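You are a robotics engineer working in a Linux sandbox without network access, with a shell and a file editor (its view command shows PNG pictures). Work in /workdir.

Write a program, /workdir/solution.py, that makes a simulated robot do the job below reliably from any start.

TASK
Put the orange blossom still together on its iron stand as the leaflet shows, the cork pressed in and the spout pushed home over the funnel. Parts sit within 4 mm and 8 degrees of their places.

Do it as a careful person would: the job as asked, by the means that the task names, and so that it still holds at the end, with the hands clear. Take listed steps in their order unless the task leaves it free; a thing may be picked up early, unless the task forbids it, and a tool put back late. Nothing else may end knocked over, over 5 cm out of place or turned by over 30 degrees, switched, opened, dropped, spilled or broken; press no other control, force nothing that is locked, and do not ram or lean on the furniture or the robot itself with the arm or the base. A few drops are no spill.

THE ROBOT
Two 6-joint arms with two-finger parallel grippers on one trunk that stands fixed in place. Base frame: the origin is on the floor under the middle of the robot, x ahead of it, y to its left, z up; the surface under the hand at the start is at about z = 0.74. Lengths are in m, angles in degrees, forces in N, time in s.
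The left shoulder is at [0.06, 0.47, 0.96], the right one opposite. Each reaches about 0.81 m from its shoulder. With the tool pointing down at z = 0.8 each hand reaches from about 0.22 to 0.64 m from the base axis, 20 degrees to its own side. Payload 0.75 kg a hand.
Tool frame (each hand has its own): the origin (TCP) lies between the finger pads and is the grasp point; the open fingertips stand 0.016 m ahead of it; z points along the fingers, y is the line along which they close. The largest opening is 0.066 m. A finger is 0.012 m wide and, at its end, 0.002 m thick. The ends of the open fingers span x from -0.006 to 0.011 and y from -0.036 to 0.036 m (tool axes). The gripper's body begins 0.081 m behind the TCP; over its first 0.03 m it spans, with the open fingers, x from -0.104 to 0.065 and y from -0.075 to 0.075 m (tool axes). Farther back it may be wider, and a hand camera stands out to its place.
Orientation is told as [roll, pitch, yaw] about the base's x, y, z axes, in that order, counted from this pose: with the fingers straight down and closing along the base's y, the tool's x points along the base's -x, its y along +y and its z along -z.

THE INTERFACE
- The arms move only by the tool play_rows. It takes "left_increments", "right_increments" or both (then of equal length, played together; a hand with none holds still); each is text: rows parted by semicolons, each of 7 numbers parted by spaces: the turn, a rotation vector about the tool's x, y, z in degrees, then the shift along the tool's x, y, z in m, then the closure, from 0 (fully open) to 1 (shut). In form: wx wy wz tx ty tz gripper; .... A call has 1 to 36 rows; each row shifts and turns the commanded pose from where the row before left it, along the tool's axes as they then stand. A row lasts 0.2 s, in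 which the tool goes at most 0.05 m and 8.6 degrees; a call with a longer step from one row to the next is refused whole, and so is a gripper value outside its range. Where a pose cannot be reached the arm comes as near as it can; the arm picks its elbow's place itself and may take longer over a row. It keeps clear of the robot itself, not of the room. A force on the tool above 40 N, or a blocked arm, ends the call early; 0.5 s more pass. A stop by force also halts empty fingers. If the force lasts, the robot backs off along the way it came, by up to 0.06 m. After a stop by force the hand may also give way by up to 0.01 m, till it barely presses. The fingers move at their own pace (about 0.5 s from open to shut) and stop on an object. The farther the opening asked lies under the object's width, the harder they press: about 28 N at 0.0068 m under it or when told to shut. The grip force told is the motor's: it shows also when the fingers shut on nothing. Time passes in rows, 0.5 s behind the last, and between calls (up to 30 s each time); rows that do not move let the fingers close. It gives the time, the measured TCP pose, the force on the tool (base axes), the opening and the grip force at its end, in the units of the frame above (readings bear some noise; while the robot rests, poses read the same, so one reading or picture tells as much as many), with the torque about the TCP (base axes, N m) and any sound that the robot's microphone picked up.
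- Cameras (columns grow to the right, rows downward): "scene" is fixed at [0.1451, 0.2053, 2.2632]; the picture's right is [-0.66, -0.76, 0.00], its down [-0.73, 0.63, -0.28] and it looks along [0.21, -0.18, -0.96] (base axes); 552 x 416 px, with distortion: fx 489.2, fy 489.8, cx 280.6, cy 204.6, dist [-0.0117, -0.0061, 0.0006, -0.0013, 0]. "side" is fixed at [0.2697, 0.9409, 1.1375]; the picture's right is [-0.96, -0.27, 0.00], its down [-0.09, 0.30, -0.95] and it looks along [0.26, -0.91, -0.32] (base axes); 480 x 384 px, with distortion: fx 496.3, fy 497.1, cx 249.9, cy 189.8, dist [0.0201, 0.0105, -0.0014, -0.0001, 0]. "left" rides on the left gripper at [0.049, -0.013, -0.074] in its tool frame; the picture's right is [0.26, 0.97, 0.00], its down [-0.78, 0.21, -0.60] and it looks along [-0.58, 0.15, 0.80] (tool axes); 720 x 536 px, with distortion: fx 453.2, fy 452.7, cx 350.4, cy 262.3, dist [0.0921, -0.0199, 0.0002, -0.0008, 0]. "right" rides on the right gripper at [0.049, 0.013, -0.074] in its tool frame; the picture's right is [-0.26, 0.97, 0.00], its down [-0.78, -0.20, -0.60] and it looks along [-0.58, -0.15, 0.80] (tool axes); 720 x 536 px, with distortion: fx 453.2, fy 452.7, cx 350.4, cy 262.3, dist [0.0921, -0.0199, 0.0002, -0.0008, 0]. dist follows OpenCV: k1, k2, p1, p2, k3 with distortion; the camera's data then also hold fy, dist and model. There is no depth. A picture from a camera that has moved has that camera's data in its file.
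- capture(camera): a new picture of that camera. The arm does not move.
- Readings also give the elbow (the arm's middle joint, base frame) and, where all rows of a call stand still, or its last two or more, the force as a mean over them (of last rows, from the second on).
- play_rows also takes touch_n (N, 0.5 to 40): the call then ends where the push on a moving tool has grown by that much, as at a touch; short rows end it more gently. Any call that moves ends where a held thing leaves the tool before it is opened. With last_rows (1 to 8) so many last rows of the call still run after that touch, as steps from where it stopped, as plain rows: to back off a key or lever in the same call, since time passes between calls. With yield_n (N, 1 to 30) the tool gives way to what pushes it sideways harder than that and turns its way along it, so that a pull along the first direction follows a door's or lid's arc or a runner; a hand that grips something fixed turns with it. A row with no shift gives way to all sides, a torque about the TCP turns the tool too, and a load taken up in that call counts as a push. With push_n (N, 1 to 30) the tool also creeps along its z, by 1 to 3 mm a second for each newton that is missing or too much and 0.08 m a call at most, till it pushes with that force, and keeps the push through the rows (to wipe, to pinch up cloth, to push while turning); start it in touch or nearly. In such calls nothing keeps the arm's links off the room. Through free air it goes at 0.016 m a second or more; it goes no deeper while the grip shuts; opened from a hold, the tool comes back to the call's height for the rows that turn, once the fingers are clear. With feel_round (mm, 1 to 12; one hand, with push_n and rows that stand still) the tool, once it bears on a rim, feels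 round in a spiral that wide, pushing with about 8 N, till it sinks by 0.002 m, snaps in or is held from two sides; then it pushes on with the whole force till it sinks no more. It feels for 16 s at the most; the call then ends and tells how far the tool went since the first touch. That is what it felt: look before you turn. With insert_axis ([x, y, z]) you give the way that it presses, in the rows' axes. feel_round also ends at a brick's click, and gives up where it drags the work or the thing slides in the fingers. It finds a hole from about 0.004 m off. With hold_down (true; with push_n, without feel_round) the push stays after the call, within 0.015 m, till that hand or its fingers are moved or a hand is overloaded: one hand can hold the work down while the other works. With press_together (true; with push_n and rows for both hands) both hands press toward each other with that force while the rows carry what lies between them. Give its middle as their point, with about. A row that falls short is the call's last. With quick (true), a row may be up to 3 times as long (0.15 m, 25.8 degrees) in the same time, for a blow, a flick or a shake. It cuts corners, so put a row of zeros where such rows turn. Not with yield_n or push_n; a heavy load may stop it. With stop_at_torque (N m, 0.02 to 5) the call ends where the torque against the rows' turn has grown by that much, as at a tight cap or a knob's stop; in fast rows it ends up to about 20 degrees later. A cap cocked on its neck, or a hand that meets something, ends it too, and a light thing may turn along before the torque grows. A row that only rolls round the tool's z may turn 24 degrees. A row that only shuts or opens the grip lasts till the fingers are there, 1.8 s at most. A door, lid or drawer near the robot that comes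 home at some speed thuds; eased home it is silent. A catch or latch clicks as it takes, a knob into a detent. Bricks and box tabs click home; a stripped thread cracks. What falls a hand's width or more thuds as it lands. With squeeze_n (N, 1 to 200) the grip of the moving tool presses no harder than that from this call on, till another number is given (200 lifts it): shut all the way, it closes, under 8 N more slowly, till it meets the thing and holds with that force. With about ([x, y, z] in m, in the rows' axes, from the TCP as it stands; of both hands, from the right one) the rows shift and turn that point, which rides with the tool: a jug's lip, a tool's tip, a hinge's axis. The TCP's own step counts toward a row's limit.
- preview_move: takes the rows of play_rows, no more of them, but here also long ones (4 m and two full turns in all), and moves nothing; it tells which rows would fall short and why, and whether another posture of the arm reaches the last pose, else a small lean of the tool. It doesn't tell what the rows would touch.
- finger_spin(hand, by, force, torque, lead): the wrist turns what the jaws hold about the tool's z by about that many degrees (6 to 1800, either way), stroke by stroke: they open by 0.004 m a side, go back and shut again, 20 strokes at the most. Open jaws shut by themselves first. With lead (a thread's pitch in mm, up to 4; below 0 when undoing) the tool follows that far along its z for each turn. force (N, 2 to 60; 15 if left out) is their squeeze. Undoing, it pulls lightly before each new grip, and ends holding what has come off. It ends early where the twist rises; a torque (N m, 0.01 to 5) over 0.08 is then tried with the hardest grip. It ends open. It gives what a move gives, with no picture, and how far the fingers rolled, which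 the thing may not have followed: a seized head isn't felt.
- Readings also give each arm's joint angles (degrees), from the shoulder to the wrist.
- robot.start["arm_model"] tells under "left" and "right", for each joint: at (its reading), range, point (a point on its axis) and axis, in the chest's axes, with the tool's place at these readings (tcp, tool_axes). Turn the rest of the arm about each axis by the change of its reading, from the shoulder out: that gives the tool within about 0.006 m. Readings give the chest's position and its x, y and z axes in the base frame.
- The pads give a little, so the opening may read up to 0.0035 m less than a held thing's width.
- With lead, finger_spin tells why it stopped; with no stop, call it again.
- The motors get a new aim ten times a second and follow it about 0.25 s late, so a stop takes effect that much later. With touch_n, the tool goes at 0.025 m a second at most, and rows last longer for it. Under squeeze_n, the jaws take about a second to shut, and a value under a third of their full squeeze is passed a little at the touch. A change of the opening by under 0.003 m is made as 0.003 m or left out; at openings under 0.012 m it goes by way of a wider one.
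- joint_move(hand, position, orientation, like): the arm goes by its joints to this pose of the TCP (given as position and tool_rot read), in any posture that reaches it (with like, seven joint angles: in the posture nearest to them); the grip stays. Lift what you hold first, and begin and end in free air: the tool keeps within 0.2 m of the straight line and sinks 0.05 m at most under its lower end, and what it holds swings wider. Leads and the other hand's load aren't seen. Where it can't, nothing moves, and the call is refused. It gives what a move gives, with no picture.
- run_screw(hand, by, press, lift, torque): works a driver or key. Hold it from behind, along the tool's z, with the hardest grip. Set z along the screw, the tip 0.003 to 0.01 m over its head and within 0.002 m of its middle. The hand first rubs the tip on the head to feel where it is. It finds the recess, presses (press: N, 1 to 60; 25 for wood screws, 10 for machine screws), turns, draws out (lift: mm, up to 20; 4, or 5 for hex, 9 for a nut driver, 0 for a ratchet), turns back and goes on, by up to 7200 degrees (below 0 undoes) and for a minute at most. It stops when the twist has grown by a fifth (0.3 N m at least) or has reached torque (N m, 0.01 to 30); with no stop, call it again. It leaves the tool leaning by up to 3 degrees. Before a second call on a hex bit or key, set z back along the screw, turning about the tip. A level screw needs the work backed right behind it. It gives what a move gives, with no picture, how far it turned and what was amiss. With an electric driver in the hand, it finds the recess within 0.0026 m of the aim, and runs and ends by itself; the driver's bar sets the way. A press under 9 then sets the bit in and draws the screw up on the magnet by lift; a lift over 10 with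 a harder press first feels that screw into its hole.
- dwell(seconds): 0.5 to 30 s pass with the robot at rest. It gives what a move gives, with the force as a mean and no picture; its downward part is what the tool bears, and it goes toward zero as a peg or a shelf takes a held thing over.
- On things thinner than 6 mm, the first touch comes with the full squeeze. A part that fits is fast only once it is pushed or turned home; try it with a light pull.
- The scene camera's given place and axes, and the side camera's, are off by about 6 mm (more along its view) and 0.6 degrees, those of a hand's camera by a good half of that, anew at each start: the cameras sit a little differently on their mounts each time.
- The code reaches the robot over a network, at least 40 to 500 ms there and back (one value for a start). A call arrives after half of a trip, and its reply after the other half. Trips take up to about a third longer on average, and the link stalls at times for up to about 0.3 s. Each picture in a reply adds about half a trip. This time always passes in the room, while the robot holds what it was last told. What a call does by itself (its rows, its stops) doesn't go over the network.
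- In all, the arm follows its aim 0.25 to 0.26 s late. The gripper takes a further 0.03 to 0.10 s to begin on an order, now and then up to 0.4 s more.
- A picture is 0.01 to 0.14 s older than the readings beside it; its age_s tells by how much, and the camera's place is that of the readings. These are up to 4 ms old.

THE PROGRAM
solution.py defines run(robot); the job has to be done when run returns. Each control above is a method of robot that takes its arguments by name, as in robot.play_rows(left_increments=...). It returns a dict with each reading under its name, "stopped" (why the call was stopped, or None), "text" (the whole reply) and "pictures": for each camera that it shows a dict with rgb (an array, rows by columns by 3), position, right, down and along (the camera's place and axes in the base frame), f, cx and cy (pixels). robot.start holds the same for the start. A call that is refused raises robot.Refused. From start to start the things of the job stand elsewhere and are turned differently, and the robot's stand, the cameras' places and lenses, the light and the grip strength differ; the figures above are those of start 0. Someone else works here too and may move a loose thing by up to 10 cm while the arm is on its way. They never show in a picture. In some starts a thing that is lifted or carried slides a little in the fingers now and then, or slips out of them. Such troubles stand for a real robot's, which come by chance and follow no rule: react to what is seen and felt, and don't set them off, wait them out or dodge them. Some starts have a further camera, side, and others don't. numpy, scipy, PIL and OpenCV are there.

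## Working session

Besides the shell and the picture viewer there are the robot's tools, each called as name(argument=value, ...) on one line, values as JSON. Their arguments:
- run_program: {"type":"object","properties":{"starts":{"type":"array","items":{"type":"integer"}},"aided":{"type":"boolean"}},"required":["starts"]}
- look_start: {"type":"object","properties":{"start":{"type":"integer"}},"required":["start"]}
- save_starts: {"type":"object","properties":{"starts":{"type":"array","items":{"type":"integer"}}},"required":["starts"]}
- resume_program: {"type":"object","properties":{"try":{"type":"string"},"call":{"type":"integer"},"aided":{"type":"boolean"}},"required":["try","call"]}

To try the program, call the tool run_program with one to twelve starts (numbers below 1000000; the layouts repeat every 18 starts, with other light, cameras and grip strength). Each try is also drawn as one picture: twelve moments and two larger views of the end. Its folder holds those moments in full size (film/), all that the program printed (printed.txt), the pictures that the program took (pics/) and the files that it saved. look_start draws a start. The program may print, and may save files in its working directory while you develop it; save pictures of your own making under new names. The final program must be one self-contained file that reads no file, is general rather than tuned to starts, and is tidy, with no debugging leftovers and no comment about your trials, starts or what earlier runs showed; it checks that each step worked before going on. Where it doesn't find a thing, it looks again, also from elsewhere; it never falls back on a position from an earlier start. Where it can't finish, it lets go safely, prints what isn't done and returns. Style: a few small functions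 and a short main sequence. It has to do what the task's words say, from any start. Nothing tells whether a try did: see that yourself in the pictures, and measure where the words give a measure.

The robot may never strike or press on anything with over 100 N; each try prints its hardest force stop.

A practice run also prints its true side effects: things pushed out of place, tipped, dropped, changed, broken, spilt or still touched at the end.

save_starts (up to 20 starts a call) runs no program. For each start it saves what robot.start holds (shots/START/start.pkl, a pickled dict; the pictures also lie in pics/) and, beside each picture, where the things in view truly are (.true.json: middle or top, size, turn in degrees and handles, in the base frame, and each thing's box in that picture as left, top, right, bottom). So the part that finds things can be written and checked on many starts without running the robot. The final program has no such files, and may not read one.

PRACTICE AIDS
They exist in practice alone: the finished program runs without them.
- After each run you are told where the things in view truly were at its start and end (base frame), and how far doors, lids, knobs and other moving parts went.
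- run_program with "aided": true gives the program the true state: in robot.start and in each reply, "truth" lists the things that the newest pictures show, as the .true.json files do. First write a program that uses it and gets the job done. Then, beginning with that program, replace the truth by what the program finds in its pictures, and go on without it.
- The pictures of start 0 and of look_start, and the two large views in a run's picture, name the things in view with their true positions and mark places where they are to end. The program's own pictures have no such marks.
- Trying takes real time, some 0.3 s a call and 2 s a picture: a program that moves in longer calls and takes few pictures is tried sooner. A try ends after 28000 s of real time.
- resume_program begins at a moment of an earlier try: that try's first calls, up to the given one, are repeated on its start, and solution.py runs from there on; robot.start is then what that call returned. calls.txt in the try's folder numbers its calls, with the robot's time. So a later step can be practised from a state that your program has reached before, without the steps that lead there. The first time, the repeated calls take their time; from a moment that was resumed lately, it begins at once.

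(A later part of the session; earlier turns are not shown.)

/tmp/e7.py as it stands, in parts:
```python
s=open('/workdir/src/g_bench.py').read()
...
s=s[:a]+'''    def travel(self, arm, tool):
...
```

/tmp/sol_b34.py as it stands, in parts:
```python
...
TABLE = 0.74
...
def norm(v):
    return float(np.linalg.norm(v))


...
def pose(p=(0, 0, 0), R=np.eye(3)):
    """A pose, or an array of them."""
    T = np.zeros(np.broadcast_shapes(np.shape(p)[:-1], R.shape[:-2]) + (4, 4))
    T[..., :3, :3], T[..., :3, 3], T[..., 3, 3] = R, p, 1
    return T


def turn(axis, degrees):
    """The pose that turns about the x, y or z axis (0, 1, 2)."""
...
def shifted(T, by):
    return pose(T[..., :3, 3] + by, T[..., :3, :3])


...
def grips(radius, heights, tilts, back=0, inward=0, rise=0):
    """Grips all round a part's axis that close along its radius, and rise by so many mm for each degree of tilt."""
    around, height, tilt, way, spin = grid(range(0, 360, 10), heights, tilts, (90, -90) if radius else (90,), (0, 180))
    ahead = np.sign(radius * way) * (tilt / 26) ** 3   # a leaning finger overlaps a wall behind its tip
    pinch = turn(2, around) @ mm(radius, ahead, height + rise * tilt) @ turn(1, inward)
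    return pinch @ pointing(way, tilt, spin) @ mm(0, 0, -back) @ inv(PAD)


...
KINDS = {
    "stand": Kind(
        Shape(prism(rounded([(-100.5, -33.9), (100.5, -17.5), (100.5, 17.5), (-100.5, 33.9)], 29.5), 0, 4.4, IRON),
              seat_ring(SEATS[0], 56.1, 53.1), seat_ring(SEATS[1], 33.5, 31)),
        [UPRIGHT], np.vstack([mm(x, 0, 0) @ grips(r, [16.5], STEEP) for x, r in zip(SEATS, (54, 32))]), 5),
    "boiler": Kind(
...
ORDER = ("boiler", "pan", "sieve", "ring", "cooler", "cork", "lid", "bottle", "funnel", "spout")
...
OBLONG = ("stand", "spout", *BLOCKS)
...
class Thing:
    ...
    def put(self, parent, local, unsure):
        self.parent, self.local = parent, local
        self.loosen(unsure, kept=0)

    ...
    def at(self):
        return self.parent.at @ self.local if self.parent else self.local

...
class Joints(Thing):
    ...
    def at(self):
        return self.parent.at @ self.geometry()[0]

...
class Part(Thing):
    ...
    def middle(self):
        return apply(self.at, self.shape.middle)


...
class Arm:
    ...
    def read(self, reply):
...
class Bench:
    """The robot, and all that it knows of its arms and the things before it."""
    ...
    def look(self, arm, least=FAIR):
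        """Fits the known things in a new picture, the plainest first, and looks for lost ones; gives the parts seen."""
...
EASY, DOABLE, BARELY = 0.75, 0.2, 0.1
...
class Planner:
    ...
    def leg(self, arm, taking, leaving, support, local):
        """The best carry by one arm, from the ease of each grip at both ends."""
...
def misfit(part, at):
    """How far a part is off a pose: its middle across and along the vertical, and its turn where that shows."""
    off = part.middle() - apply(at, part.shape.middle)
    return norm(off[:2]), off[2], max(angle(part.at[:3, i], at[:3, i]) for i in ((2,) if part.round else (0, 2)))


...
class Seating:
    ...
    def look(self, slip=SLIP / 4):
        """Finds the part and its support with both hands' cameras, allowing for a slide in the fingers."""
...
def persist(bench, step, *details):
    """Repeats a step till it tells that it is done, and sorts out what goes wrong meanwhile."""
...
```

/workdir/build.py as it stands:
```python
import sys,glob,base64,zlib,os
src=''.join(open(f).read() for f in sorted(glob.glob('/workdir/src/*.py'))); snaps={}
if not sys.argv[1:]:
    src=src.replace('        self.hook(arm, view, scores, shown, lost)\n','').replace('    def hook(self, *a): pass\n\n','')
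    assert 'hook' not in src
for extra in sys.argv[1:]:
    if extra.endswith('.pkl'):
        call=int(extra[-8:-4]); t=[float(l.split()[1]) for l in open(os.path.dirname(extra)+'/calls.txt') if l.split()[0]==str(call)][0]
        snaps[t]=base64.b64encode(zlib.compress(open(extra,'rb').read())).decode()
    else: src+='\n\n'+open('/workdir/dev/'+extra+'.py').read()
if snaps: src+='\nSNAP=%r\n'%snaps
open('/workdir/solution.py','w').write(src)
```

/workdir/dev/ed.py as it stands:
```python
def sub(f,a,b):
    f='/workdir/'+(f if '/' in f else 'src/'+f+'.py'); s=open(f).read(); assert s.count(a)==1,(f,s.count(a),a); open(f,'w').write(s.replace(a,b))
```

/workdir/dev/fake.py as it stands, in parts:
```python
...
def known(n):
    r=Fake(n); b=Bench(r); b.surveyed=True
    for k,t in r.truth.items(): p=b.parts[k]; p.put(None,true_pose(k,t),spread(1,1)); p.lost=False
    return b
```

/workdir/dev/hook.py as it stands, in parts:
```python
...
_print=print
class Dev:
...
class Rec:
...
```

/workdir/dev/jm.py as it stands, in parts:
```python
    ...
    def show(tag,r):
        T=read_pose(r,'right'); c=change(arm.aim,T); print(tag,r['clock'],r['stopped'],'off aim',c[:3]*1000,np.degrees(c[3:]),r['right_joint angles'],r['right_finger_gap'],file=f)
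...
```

```bash
cd /workdir; cat src/i_plan.py
```

```text
# ---------------------------------------------------------------- choosing grips

# One carry of a part: with which arm and grip, and to which pose on which support (None for the table).
Leg = namedtuple("Leg", "ease arm grip support local", defaults=[None] * 4)
STANDOFF = mm(0, 0, -50)
TAKING, LEAVING = 0.028, 0.012   # how much wider than a part the fingers come, and at least go
EASY, DOABLE, BARELY = 0.75, 0.2, 0.1
DETOUR = 0.3                     # the ease that is lost by putting a part down on its way


def easiest(legs):
    return max(legs, key=lambda leg: leg.ease)


def ease_of(arm, tools, gap, room, weight=0, place=None):
    """How comfortably the arm holds each of the poses: 1 with all room it wants, 0 or less if it can't."""
    angles = arm.solve(tools)
    ease = np.minimum(arm.leeway(angles) / 16 + 0.15, 1)
    if weight:
        ease = np.minimum(ease, arm.reserve(angles, weight, place))
    able = ease > BARELY
    if able.any():
        places, radii, wanted = arm.balls(angles[able], gap)
        ease[able] = np.minimum(ease[able], (room.around(places, radii) / wanted).min(1))
    return ease


def hand_room(arm, part, gap, floor=0):
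    """For each grip, the share of the room wanted that the hand has from the part itself and from a floor."""
    balls = hand_balls(arm.side, gap)
    places = apply(part.at @ part.kind.grips, balls[:, :3])
    free = np.minimum(cKDTree(part.skin()).query(places, distance_upper_bound=0.1)[0], places[..., 2] - floor)
    return ((free - balls[:, 3]) / balls[:, 4]).min(1)


def under(places, radii):
    """Points on the outlines of balls as seen from above, at the height of their lowest point."""
    outline = turn(2, np.arange(0, 360, 15))[:, :3, 0] - UP
    return (places[..., None, :] + radii[:, None, None] * outline).reshape(-1, 3)


def loose_parts(bench):
    return [bench.parts[name] for name in ORDER if bench.parts[name].parent is None]


class Planner:
    """Finds how a part gets to its seat: in one carry, or by way of a place on the table."""

    def __init__(self, bench, part, skip=()):
        self.bench, self.part, self.grips, self.support = bench, part, part.kind.grips, bench.parts[part.kind.support]
        self.room, self.seat = Room(bench, [part, *skip]), self.support.at @ part.kind.seat
        self.turns, self.weight = 36 if part.round else 1, WEIGHTS.get(part.name, 0)
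        self.wide, self.narrow = np.minimum(part.kind.width / 1000 + np.array([TAKING, LEAVING]), WIDEST)
        self.clear = {arm: hand_room(arm, part, (self.wide + self.narrow) / 2) for arm in bench.arms}
        entry = self.seat[:3, :3] @ part.kind.entry[:3, 3]
        self.taking = {arm: self.ease(arm, part.at, self.wide) for arm in bench.arms}
        self.seating = {arm: self.ease(arm, self.seat, self.narrow, arm.side > 0 or part.name not in LEFT_OF_STILL,
                                       entry + 0.03 * unit(entry)) for arm in bench.arms}

    def ease(self, arm, at, gap, usable=True, way=0.04 * UP, lifting=True):
        """For each usable grip, the ease of coming to the part at this pose and of taking it that way from there."""
        ease = np.where(usable & (self.clear[arm] > DOABLE), np.minimum(self.clear[arm], 1), -1.0)
        for shift, back in ((0.0015 * UP, UPRIGHT), (0, STANDOFF), (way, UPRIGHT), (0, mm(0, 0, -20))):
            left = ease > BARELY
            if left.any():
                tools = shifted(at, shift) @ self.grips[left] @ back
                there = ease_of(arm, tools, gap, self.room, lifting * self.weight, at[:3, 3])
                ease[left] = np.minimum(ease[left], there)
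        return ease

    def reach(self, at):
        """The ease of taking the part from a pose, with either hand."""
        return max(self.ease(arm, at, self.wide).max() for arm in self.bench.arms)

    def any_turn(self, ease):
        """Grips that differ only by a turn of a round part are as good as the best of them."""
        return np.tile(ease.reshape(self.turns, -1).max(0), self.turns)

    def leg(self, arm, taking, leaving, support, local):
        """The best carry by one arm, from the ease of each grip at both ends."""
        start, whim = self.any_turn(taking), 1 + 0.2 * self.bench.whim(len(taking))
        lean = 1 + self.grips[:, :3, 2] @ local[2, :3]
        last = np.argmax(np.minimum(start, leaving) * whim + 0.1 * (start + leaving) - 0.25 * lean)
        styles = len(taking) // self.turns
        first = last % styles + styles * np.argmax((taking * whim)[last % styles::styles])
        grip = self.grips[first]
        return Leg(min(taking[first], leaving[last]), arm, grip, support, local @ self.grips[last] @ inv(grip))

    def to_table(self, at):
        """The best carry to a pose on the table."""
        return easiest(self.leg(arm, ease, self.ease(arm, at, self.narrow, self.any_turn(ease) > DOABLE), None, at)
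                       for arm, ease in self.taking.items())

    def to_seat(self, at):
        """The best carry from a pose to the seat."""
        return easiest(self.leg(arm, self.ease(arm, at, self.wide, self.any_turn(ease) > BARELY), ease,
                                self.support, self.part.kind.seat) for arm, ease in self.seating.items())

    def places(self, keep_off=()):
        """Poses on free spots of the table: near, roomy ones on the side of the part's seat first."""
        part, rest, (low, high) = self.part, self.part.kind.rests[0], self.bench.top
        skin, yaws = apply(rest, part.shape.skin), [0] if part.round and abs(rest[2, 2]) > 0.99 else range(0, 360, 30)
        footprint = thinned(filled(skin[ConvexHull(skin[:, :2]).vertices] * (1, 1, 0), 3), 0.012)
        x, y, yaw = grid(*(np.arange(a, b, 0.015) for a, b in zip(low, high)), yaws)
        turned = pose(np.c_[x, y, 0 * x + TABLE]) @ turn(2, yaw)
        points = apply(turned, footprint)[..., :2]
        taken = np.vstack([filled(other, 4) for other in self.room.skins]
                          + [off[off[:, 2] < TABLE + skin[:, 2].max()] for off in keep_off])
        free = cKDTree(thinned(taken[:, :2], 0.004)).query(points, distance_upper_bound=0.05)[0].min(1)
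        usable = np.flatnonzero((free > 0.012) & ((points > low + 0.005) & (points < high)).all((1, 2)))
        side = -1 if part.name in ("cooler", "cork", "lid") else 1
        away = np.linalg.norm(turned[:, :2, 3] - shoulder(side)[:2], axis=1)
        moved = np.hypot(x - part.at[0, 3], y - part.at[1, 3])
        cost = moved - 4 * np.minimum(free, 0.05) + 3 * np.maximum(away - 0.56, 0)
        usable = usable[np.argsort(cost[usable] + 0.03 * self.bench.whim(len(usable)))]
        return turned[usable[distinct(x[usable] // 0.04, y[usable] // 0.04, yaw[usable])]] @ rest

    def staging(self, worth, keep_off=()):
        """The carry to the first place that is easy to get to and worth enough, else to the best one."""
        best = Leg(-1)
        enough = min(EASY, *(0.9 * max(ease.max() for ease in end.values()) for end in (self.taking, self.seating)))
        for count, at in enumerate(self.places(keep_off)):
            leg = self.to_table(at)
            if leg.ease > max(best.ease, 0):
                best = easiest([best, leg._replace(ease=min(leg.ease, worth(at)))])
            if best.ease >= max(enough - count / 4000, DOABLE):
                break
        return best

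    def plan(self):
        """The first carry of the easiest way to the seat."""
        direct = self.to_seat(self.part.at)
        if direct.ease > np.clip(max(ease.max() for ease in self.taking.values()) - DETOUR, DOABLE, 0.35):
            return direct
        staged = self.staging(lambda at: self.to_seat(at).ease)
        return staged if staged.ease > direct.ease + (DETOUR if direct.ease > DOABLE else 0.05) else direct

    def tipping(self):
        """The carry of an upset part to a spot where it can tip over."""
        self.seating = self.taking
        return self.staging(lambda at: 1)

    def foresight(self):
        """The planner for the time when the stand is in place, and all earlier parts are on it."""
        bench, before = self.bench, self.bench.doubt.save()
        bench.parts["stand"].local = bench.berth
        for name in ORDER[:ORDER.index(self.part.name)]:
            bench.parts[name].put(bench.parts[KINDS[name].support], KINDS[name].seat, 0)
        later = Planner(bench, self.part, loose_parts(bench))
        bench.doubt.restore(before)
        return later

    def aside(self, keep_off=()):
        """The carry to a spot from where the part can later go to its seat, or at least be taken."""
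        def worth(at):
            reach = later.reach(at)
            return max(later.to_seat(at).ease, self.to_seat(at).ease - DETOUR, min(reach, DOABLE + 0.04 * reach))
        later = self.foresight()
        self.seating = later.seating
        return self.staging(worth, keep_off)

    def resting(self, arm):
        """Where the arm can put down the part that it holds."""
        def ease(at):
            tools = at @ np.array([arm.grip, arm.grip @ STANDOFF])
            return ease_of(arm, tools, self.narrow, self.room, self.weight, at[:3, 3]).min()
        places = (at @ turn(2, yaw) for at in self.places() for yaw in range(0, 360, 30 if self.part.round else 360))
        best = Leg(0)
        for at in places:
            best = easiest([best, Leg(ease(at), local=at)])
            if best.ease > EASY:
                break
        if best.local is None:
            raise Trouble(f"there is no room to put the {self.part.name} down")
        return best.local

    def roomiest(self):
        """Of the grips that also fit on the table, the one that is easiest at the seat."""
        legs = []
        for arm, ease in self.seating.items():
            ease = np.minimum(ease, self.any_turn(hand_room(arm, self.part, self.wide, TABLE)))
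            legs.append(Leg(ease.max(), arm, self.grips[ease.argmax()]))
        return easiest(legs)

    def crowding(self, leg, poses, gap):
        """The loose parts that leave part and hand too little room at these poses, and the points to keep free."""
        tools = np.array([at @ leg.grip @ back for at in poses for back in (UPRIGHT, STANDOFF)])
        places, radii, wanted = leg.arm.balls(leg.arm.solve(tools), gap, load_of(self.part, leg.grip))
        near = [part for part in loose_parts(self.bench) if part is not self.part
                and ((cKDTree(part.skin()).query(places)[0] - radii) / wanted).min() < 0.7]
        return near, [under(places, radii + wanted)]

    def hindrances(self):
        """What crowds the part's seat, or else what keeps both hands from carrying it."""
        alone = Planner(self.bench, self.part, loose_parts(self.bench))
        if self.roomiest().ease < 0.6 * alone.roomiest().ease:
            return self.crowding(alone.roomiest(), [self.seat], self.narrow)
        if self.bench.troubles and not self.drag() and self.plan().ease < BARELY < (leg := alone.plan()).ease:
            return self.crowding(leg, [self.part.at, self.seat if leg.support else leg.local], self.wide)
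        return [], []

    def drag(self):
        """The pull that brings the part near enough to lift it, unless it is: arm, grip, track and parts in the way."""
        part, arm = self.part, self.bench.arms[int(self.part.at[1, 3] < 0)]
        start = self.ease(arm, part.at, self.wide, lifting=False)
        if max(ease.max() for ease in self.taking.values()) >= min(0.4, 0.7 * start.max()):
            return None
        others = [other for other in self.bench.parts.values() if other is not part]
        pins, best = (part.at @ self.grips)[:, :3, 3] - part.at[:3, 3], (-np.inf, None)
        for far, off in zip(*grid(np.arange(0.04, 0.19, 0.02), range(-60, 61, 15))):
            way = level(heading(shoulder(arm.side) - part.middle()) + off)
            track = shifted(part.at, np.outer(np.linspace(0, far, 7), way))
            lane = cKDTree(apply(track[1:], thinned(part.shape.skin, 0.008)).reshape(-1, 3))
            swept = [other for other in others if lane.query(other.skin(), distance_upper_bound=0.02)[0].min() < 0.014]
            if set(swept) <= set(loose_parts(self.bench)):
                end = np.minimum(self.ease(arm, track[3], self.narrow, start > BARELY, lifting=False),
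                                 self.ease(arm, track[-1], self.narrow, start > BARELY))
                merit = start + np.minimum(end, EASY) + 3 * pins @ way - DETOUR * len(swept) - far
                merit[end < DOABLE] = -np.inf
                if merit.max() > best[0]:
                    best = (merit.max(), (arm, self.grips[merit.argmax()], track, swept))
        return best[1]
```

```bash
cd /workdir; grep -n -A16 "^class Part" src/d_things.py; cat dev/t37.py; ls dev/fake*; cat dev/fake.py | head -80
```

```text
112:class Part(Thing):
113-    """A thing on the table. It is lost while its place is not known, and may lie askew once it has fallen."""
114-
115-    def __init__(self, doubt, name):
116-        self.name, self.kind, self.lost, self.fallen = name, KINDS[name], True, False
117-        self.round = name not in (*OBLONG, "cooler")
118-        super().__init__(doubt, shape=self.kind.shape, local=pose((0, 0, -1)))
119-
120-    def skin(self):
121-        return apply(self.at, self.shape.skin)
122-
123-    def freedom(self):
124-        """How far it may shift unseen: anyhow if it is held or has fallen, else only sideways."""
125-        steady = not self.fallen and (self.parent is None or isinstance(self.parent, Part))
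126-        return spread((3, 3, 0), (0, 0, 2)) if steady else spread(3, 2)
127-
128-    def middle(self):
exec(open('/workdir/dev/base.py').read()); exec(open('/workdir/dev/fake.py').read())
os.makedirs('/tmp/fk%s'%sys.argv[1],exist_ok=True); os.chdir('/tmp/fk%s'%sys.argv[1])
exec(open('/workdir/dev/hook.py').read())
def look(s,arm,least=0):
    for p in s.parts.values(): p.lost=False
    return list(s.parts.values())
Bench.look=look; Arm.holds=lambda s:s.held is not None
_ho=Arm.hold
def hold(s,part,grip): _ho(s,part,inv(part.at)@s.tool.at)
Arm.hold=hold
def learn(s,moved): s.sag=np.zeros(6)
Arm.learn=learn; PLAY[:]=1e-6
_pd=press_down
def press_down(b,arm): _pd(b,arm); b.snapped=True
mark=lambda *a:None
_pr=print
def print(*a):
    _pr(*a)
    if len(Dev.troubles)<4: pickle.dump(snapshot(b),open('/tmp/fs_%d_%d.pkl'%(n,len(Dev.troubles)),'wb'))
    if len(Dev.troubles)>3: raise SystemError
_tr=Bench.travel
def travel(s,arm,tool):
    pickle.dump((arm.name,tool),open('/tmp/ft_%d_%d.pkl'%(n,len(Dev.troubles)+1),'wb')); t=time.time(); _tr(s,arm,tool); Dev.tt=getattr(Dev,'tt',0)+time.time()-t
Bench.travel=travel
for n in map(int,sys.argv[1:]):
    b=known(n); b.robot=Rec(b.robot); t0=time.time(); Dev.calls=0; Dev.troubles=[]; log('LAYOUT',n)
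    try:
        persist(b,shift_stand,b.parts['stand'])
        for name in ORDER:
            for late in('cork','bottle','funnel','spout')*(name in('boiler','cooler')): persist(b,sort_out,b.parts[late])
            persist(b,fit,b.parts[name])
            if name=='cork': persist(b,press_cork,b.parts[name])
        persist(b,look_over); persist(b,withdraw)
    except Exception: _print(traceback.format_exc()[-250:])
    _print(n,'calls',Dev.calls,'rows',b.robot.r.rows,'%.0fs'%(time.time()-t0),'travel %.0fs'%Dev.tt,Dev.troubles[:4],flush=True)
dev/fake.py
class Fake:
    """kinematic stand-in for the robot"""
    class Refused(Exception): pass
    def __init__(s,n):
        s.start=pickle.load(open(f'/workdir/shots/{n}/start.pkl','rb')); s.T={h:read_pose(s.start,h) for h in('left','right')}; s.g={'left':0,'right':0}; s.calls=0; s.rows=0
        s.truth={TRUE_NAMES[t['name']]:t for f in glob.glob(f'/workdir/shots/{n}/pics/*.true.json') for t in json.load(open(f))['things'] if t['name'] in TRUE_NAMES}
    def play_rows(s,**k):
        s.calls+=1
        for h in s.T:
            for r in k.get(h+'_increments','').split(';'):
                if r.strip():
                    v=np.array(r.split(),float); assert norm(v[:3])<=8.6 and norm(v[3:6])<=.05 and 0<=v[6]<=1,v
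                    s.T[h]=s.T[h]@pose(v[3:6],Rotation.from_rotvec(v[:3],degrees=True).as_matrix()); s.g[h]=v[6]; s.rows+=1
        d={'stopped':None}
        for h,T in s.T.items():
            d[h+'_position']=T[:3,3]; d[h+'_tool_rot']=Rotation.from_matrix(T[:3,:3]@np.diag([-1.,1,-1])).as_euler('xyz',degrees=True); d[h+'_finger_gap']=0.066*(1-s.g[h]); d[h+'_contact_force']=[0,0,0]; d[h+'_gripper_force']=0
        return d
def known(n):
    r=Fake(n); b=Bench(r); b.surveyed=True
    for k,t in r.truth.items(): p=b.parts[k]; p.put(None,true_pose(k,t),spread(1,1)); p.lost=False
    return b
```

```bash
cd /workdir; python3 - <<'E'
import sys; sys.path.insert(0,'/workdir/dev')
from ed import sub
sub('d_things','''        self.round = name not in (*OBLONG, "cooler")
''','''        self.round = name not in (*OBLONG, "cooler")
        self.unseen = []   # the places where a hand came to it and didn't see it, each with that hand's direction
''')
sub('j_hands','''    if part not in bench.look(arm) or misfit(part, before)[0] > 0.02:
''','''    if part not in bench.look(arm) or misfit(part, before)[0] > 0.02:
        part.unseen.append((before[:3, 3], arm.tool.at[:3, 2]))
''')
sub('i_plan','''        ease = np.where(usable & (self.clear[arm] > DOABLE), np.minimum(self.clear[arm], 1), -1.0)
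''','''        ease = np.where(usable & (self.clear[arm] > DOABLE), np.minimum(self.clear[arm], self.sighted(at)), -1.0)
''')
sub('i_plan','''    def ease(self, arm, at, gap, usable=True''','''    def sighted(self, at):
        """For each grip, 1; but a last resort's ease if it comes from a side where the part didn't show in this place."""
        ways = [way for place, way in self.part.unseen if norm(place - at[:3, 3]) < 0.012]
        blind = (self.grips[:, :3, 2] @ at[:3, :3].T @ np.reshape(ways, (-1, 3)).T > 0.7).any(1)
        return np.where(blind, 1.2 * BARELY, 1)

    def ease(self, arm, at, gap, usable=True''')
E
sed -i 's/For each grip, 1; but a last resort.s ease if it comes from a side where the part didn.t show in this place./The most ease that each grip can have: little from a side where the part, in this place, did not show./' src/i_plan.py
python3 build.py; awk 'length>120' solution.py; diff /tmp/sol_b34.py solution.py; cat dev/base.py; ls shots | tr '\n' ' '
cat > dev/t120.py <<'E'
# fake job up to the cork, which doesn't show to a level hand while it stands where it began
src=open('/workdir/dev/t37.py').read()
src=src.replace("Bench.look=look;","""def look(s,arm,least=0):
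    for p in s.parts.values(): p.lost=False
    c=s.parts['cork']
    blind=norm(c.middle()[:2]-HOME)<0.01 and arm.tool.at[2,2]>-0.6 and norm(arm.tool.at[:3,3]-c.middle())<0.08
    return [p for p in s.parts.values() if not(blind and p is c)]
Bench.look=look;""")
src=src.replace("b.robot=Rec(b.robot);","b.robot=Rec(b.robot); HOME=b.parts['cork'].middle()[:2];").replace(">3: raise SystemError",">9: raise SystemError")
src=src.replace("if name=='cork': persist(b,press_cork,b.parts[name])","if name=='cork': persist(b,press_cork,b.parts[name]); break").replace("persist(b,look_over); persist(b,withdraw)","pass").replace("[:4],flush","[:9],flush")
exec(src)
E
cd dev; export OMP_NUM_THREADS=1 OPENBLAS_NUM_THREADS=1; (timeout 200 python3 t120.py 5 > /tmp/f4.txt 2>&1 &) ; timeout 200 python3 t120.py 15 2>&1 | tail; grep -E "LEG cork|Trying" /tmp/fk15/log.txt; cat /tmp/f4.txt; grep -E "LEG cork|Trying" /tmp/fk5/log.txt
```

```text
596a597
>         self.unseen = []   # the places where a hand came to it and didn't see it, each with that hand's direction
1510a1512,1517
>     def sighted(self, at):
>         """The most ease that each grip can have: little from a side where the part, in this place, did not show."""
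>         ways = [way for place, way in self.part.unseen if norm(place - at[:3, 3]) < 0.012]
>         blind = (self.grips[:, :3, 2] @ at[:3, :3].T @ np.reshape(ways, (-1, 3)).T > 0.7).any(1)
>         return np.where(blind, 1.2 * BARELY, 1)
> 
1513c1520
<         ease = np.where(usable & (self.clear[arm] > DOABLE), np.minimum(self.clear[arm], 1), -1.0)
---
>         ease = np.where(usable & (self.clear[arm] > DOABLE), np.minimum(self.clear[arm], self.sighted(at)), -1.0)
1744a1752
>         part.unseen.append((before[:3, 3], arm.tool.at[:3, 2]))
import copy
import glob,pickle,json,time,os,sys
exec(''.join(open(f).read() for f in sorted(glob.glob('/workdir/src/*.py'))))
exec(open('/workdir/dev/draw.py').read())
0 1 10 11 12 13 14 15 16 17 2 3 4 5 6 7 8 9 15 calls 212 rows 2126 176s travel 13s []
182    0 LEG cork right ease 0.59 to cooler tilt 52 az -180 -> tilt 128 az 79
5 calls 250 rows 2299 90s travel 15s []
219    0 LEG cork right ease 0.50 to cooler tilt 52 az -90 -> tilt 128 az 80
```

```bash
cd /workdir; cat > dev/t120.py <<'E'
# fake: the cork doesn't show to a leaning hand while it stands where it began
src=open('/workdir/dev/t37.py').read().split("for n in map")[0].replace(">3: raise SystemError",">9: raise SystemError")
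exec(src)
def look(s,arm,least=0):
    for p in s.parts.values(): p.lost=False
    c=s.parts['cork']
    blind=norm(c.middle()[:2]-HOME)<0.01 and arm.tool.at[2,2]>float(sys.argv[2]) and norm(arm.tool.at[:3,3]-c.middle())<0.08
    return [p for p in s.parts.values() if not(blind and p is c)]
Bench.look=look
n=15; b=known(n); b.robot=Rec(b.robot); t0=time.time(); P=b.parts
P['stand'].local=b.berth=pose((.494,.03,TABLE))@turn(2,85)
for k in ORDER[:5]: P[k].put(P[KINDS[k].support],KINDS[k].seat,0)
for k,xy in dict(bottle=(.365,-.015),funnel=(.396,.048),spout=(.31,-.003),cork=(.278,-.218)).items(): P[k].local=shifted(P[k].local,np.r_[xy-P[k].middle()[:2],0])
HOME=P['cork'].middle()[:2]
try: persist(b,fit,P['cork'])
except Exception: _print(traceback.format_exc()[-250:])
_print('calls',Dev.calls,'%.0fs'%(time.time()-t0),Dev.troubles,flush=True)
E
cd dev; export OMP_NUM_THREADS=1 OPENBLAS_NUM_THREADS=1; (timeout 100 python3 t120.py a -0.72 > /tmp/f4.txt 2>&1 &) ; timeout 100 python3 t120.py b -0.9 2>&1 | tail; grep -E "LEG|Trying" /tmp/fkb/log.txt; cat /tmp/f4.txt; grep -E "LEG|Trying" /tmp/fka/log.txt
```

```text
  File "/workdir/dev/t120.py", line 15, in <module>
    try: persist(b,fit,P['cork'])
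         ~~~~~~~^^^^^^^^^^^^^^^^^
  File "<string>", line 122, in persist
  File "<string>", line 2363, in persist
  File "<string>", line 20, in print
SystemError

calls 24 40s ["Trying again: the cork isn't where it was.", "Trying again: the cork isn't where it was.", "Trying again: the cork isn't where it was.", 'Trying again: no hand can carry the cork.', 'Trying again: no hand can carry the cork.', 'Trying again: no hand can carry the cork.', 'Trying again: no hand can carry the cork.', 'Trying again: no hand can carry the cork.', 'Trying again: no hand can carry the cork.', 'Trying again: no hand can carry the cork.']
  2    0 LEG cork right ease 0.59 to cooler tilt 52 az -180 -> tilt 128 az 75
  3    0 Trying again: the cork isn't where it was.
  7    0 LEG cork right ease 0.51 to cooler tilt 52 az 110 -> tilt 128 az 75
  8    0 Trying again: the cork isn't where it was.
 12    0 LEG cork right ease 0.38 to [ 296. -294.] tilt 30 az -100 -> tilt 30 az 160
 14    0 Trying again: the cork isn't where it was.
 18    0 LEG cork right ease 0.08 to cooler tilt 90 az 30 -> tilt 90 az 65
 18    0 Trying again: no hand can carry the cork.
 19    0 LEG cork right ease 0.09 to cooler tilt 90 az -60 -> tilt 90 az 115
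 19    0 Trying again: no hand can carry the cork.
 20    0 LEG cork right ease 0.09 to cooler tilt 90 az -60 -> tilt 90 az 65
 20    0 Trying again: no hand can carry the cork.
 21    0 LEG cork right ease 0.09 to cooler tilt 90 az -60 -> tilt 90 az 105
 21    0 Trying again: no hand can carry the cork.
 22    0 LEG cork right ease 0.09 to cooler tilt 90 az -60 -> tilt 90 az 85
 22    0 Trying again: no hand can carry the cork.
 23    0 LEG cork right ease 0.08 to cooler tilt 90 az 30 -> tilt 90 az 55
 23    0 Trying again: no hand can carry the cork.
 24    0 LEG cork right ease 0.08 to cooler tilt 90 az 30 -> tilt 90 az 105
 24    0 Trying again: no hand can carry the cork.
calls 46 17s ["Trying again: the cork isn't where it was.", "Trying again: the cork isn't where it was."]
  2    0 LEG cork right ease 0.59 to cooler tilt 52 az -180 -> tilt 128 az 75
  3    0 Trying again: the cork isn't where it was.
  7    0 LEG cork right ease 0.51 to cooler tilt 52 az 110 -> tilt 128 az 75
  8    0 Trying again: the cork isn't where it was.
 12    0 LEG cork right ease 0.38 to [ 296. -294.] tilt 30 az -100 -> tilt 30 az 160
 29    0 LEG cork right ease 0.68 to cooler tilt 52 az 140 -> tilt 128 az 85
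```

```bash
cd /workdir; python3 - <<'E'
import sys; sys.path.insert(0,'/workdir/dev')
from ed import sub
sub('i_plan','''        ease = np.where(usable & (self.clear[arm] > DOABLE), np.minimum(self.clear[arm], self.sighted(at)), -1.0)
''','''        ease = np.where(usable & (self.clear[arm] > DOABLE) & ~self.blind(at), np.minimum(self.clear[arm], 1), -1.0)
''')
sub('i_plan','''    def sighted(self, at):
        """The most ease that each grip can have: little from a side where the part, in this place, did not show."""
        ways = [way for place, way in self.part.unseen if norm(place - at[:3, 3]) < 0.012]
        blind = (self.grips[:, :3, 2] @ at[:3, :3].T @ np.reshape(ways, (-1, 3)).T > 0.7).any(1)
        return np.where(blind, 1.2 * BARELY, 1)
''','''    def blind(self, at):
        """For each grip, whether it comes from a side from which the part, in this place, has failed to show."""
        ways = [way for place, way in self.part.unseen if norm(place - at[:3, 3]) < 0.012]
        return (self.grips[:, :3, 2] @ at[:3, :3].T @ np.reshape(ways, (-1, 3)).T > 0.7).any(1)
''')
sub('k_seat','''    if leg.ease < BARELY:
''','''    if leg.ease < BARELY:
        part.unseen.clear()
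''')
E
python3 build.py; awk 'length>120' solution.py; diff /tmp/sol_b34.py solution.py; grep -n "\.ease(" src/*.py | grep -v "^src/i_plan"; cd dev; export OMP_NUM_THREADS=1 OPENBLAS_NUM_THREADS=1; (timeout 100 python3 t120.py a -0.72 > /tmp/f4.txt 2>&1 &) ; timeout 100 python3 t120.py b -0.9 2>&1 | tail -1 | cut -c1-50; grep -E "LEG|Trying|BUG" /tmp/fkb/log.txt; cat /tmp/f4.txt; grep -E "LEG|Trying|BUG" /tmp/fka/log.txt; cd ..; python3 -c "import solution"; grep -c -i -E "hook|truth" solution.py
```

```text
596a597
>         self.unseen = []   # the places where a hand came to it and didn't see it, each with that hand's direction
1510a1512,1516
>     def blind(self, at):
>         """For each grip, whether it comes from a side from which the part, in this place, has failed to show."""
>         ways = [way for place, way in self.part.unseen if norm(place - at[:3, 3]) < 0.012]
>         return (self.grips[:, :3, 2] @ at[:3, :3].T @ np.reshape(ways, (-1, 3)).T > 0.7).any(1)
> 
1513c1519
<         ease = np.where(usable & (self.clear[arm] > DOABLE), np.minimum(self.clear[arm], 1), -1.0)
---
>         ease = np.where(usable & (self.clear[arm] > DOABLE) & ~self.blind(at), np.minimum(self.clear[arm], 1), -1.0)
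1744a1751
>         part.unseen.append((before[:3, 3], arm.tool.at[:3, 2]))
1997a2005
>         part.unseen.clear()
calls 44 36s ["Trying again: the cork isn't where 
  2    0 LEG cork right ease 0.59 to cooler tilt 52 az -180 -> tilt 128 az 75
  3    0 Trying again: the cork isn't where it was.
  7    0 LEG cork right ease 0.51 to cooler tilt 52 az 110 -> tilt 128 az 75
  8    0 Trying again: the cork isn't where it was.
 12    0 LEG cork right ease 0.38 to [ 296. -294.] tilt 30 az -100 -> tilt 30 az 160
 14    0 Trying again: the cork isn't where it was.
 18    0 LEG cork right ease 0.08 to cooler tilt 90 az 30 -> tilt 90 az 65
 18    0 Trying again: no hand can carry the cork.
 19    0 LEG cork right ease 0.51 to cooler tilt 52 az 110 -> tilt 128 az 75
 21    0 Trying again: the cork isn't where it was.
 25    0 LEG cork right ease 0.59 to cooler tilt 52 az -180 -> tilt 128 az 95
 26    0 Trying again: the cork isn't where it was.
 30    0 LEG cork right ease 0.38 to [ 296. -279.] tilt 30 az -100 -> tilt 30 az 130
 32    0 Trying again: the cork isn't where it was.
 36    0 LEG cork right ease 0.08 to cooler tilt 90 az 30 -> tilt 90 az 65
 36    0 Trying again: no hand can carry the cork.
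 37    0 LEG cork right ease 0.59 to cooler tilt 52 az -180 -> tilt 128 az 95
 39    0 Trying again: the cork isn't where it was.
 43    0 LEG cork right ease 0.51 to cooler tilt 52 az 110 -> tilt 128 az 65
 44    0 Trying again: the cork isn't where it was.
calls 46 15s ["Trying again: the cork isn't where it was.", "Trying again: the cork isn't where it was."]
  2    0 LEG cork right ease 0.59 to cooler tilt 52 az -180 -> tilt 128 az 75
  3    0 Trying again: the cork isn't where it was.
  7    0 LEG cork right ease 0.51 to cooler tilt 52 az 110 -> tilt 128 az 75
  8    0 Trying again: the cork isn't where it was.
 12    0 LEG cork right ease 0.38 to [ 296. -294.] tilt 30 az -100 -> tilt 30 az 160
 29    0 LEG cork right ease 0.68 to cooler tilt 52 az 140 -> tilt 128 az 85
0
```

```bash
cd /workdir; cp solution.py /tmp/sol_b36.py; cp -r src /tmp/src_b36; for d in runs/03[45]_*; do echo $d $(stat -c %y $d/solution.py | cut -c12-19) $(stat -c %y $d/film.png | cut -c12-19) $(ls -tr --full-time $d/pics | sed -n '2p;$p' | awk '{print substr($7,1,8)}'); done
```

```text
runs/034_start200 21:45:48 00:00:00 00:00:00 00:00:00
runs/034_start201 21:47:08 00:00:00 00:00:00 00:00:00
runs/034_start202 21:47:08 00:00:00 00:00:00 00:00:00
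runs/034_start203 21:47:08 00:00:00 00:00:00 00:00:00
runs/034_start204 21:46:28 00:00:00 00:00:00 00:00:00
runs/034_start205 21:46:26 00:00:00 00:00:00 00:00:00
runs/034_start206 21:46:26 00:00:00 00:00:00 00:00:00
runs/034_start207 21:45:48 00:00:00 00:00:00 00:00:00
runs/034_start208 21:45:49 00:00:00 00:00:00 00:00:00
runs/034_start209 21:46:26 00:00:00 00:00:00 00:00:00
runs/034_start210 21:47:07 00:00:00 00:00:00 00:00:00
runs/034_start211 21:45:48 00:00:00 00:00:00 00:00:00
runs/035_start212 22:44:48 00:00:00 00:00:00 00:00:00
runs/035_start213 22:44:18 00:00:00 00:00:00 00:00:00
runs/035_start214 22:44:52 00:00:00 00:00:00 00:00:00
runs/035_start215 22:44:18 00:00:00 00:00:00 00:00:00
runs/035_start216 22:44:12 00:00:00 00:00:00 00:00:00
runs/035_start217 22:43:43 00:00:00 00:00:00 00:00:00
runs/035_start218 22:44:09 00:00:00 00:00:00 00:00:00
runs/035_start219 22:44:44 00:00:00 00:00:00 00:00:00
runs/035_start220 22:43:43 00:00:00 00:00:00 00:00:00
runs/035_start221 22:43:41 00:00:00 00:00:00 00:00:00
runs/035_start222 22:44:45 00:00:00 00:00:00 00:00:00
runs/035_start223 22:43:44 00:00:00 00:00:00 00:00:00
```

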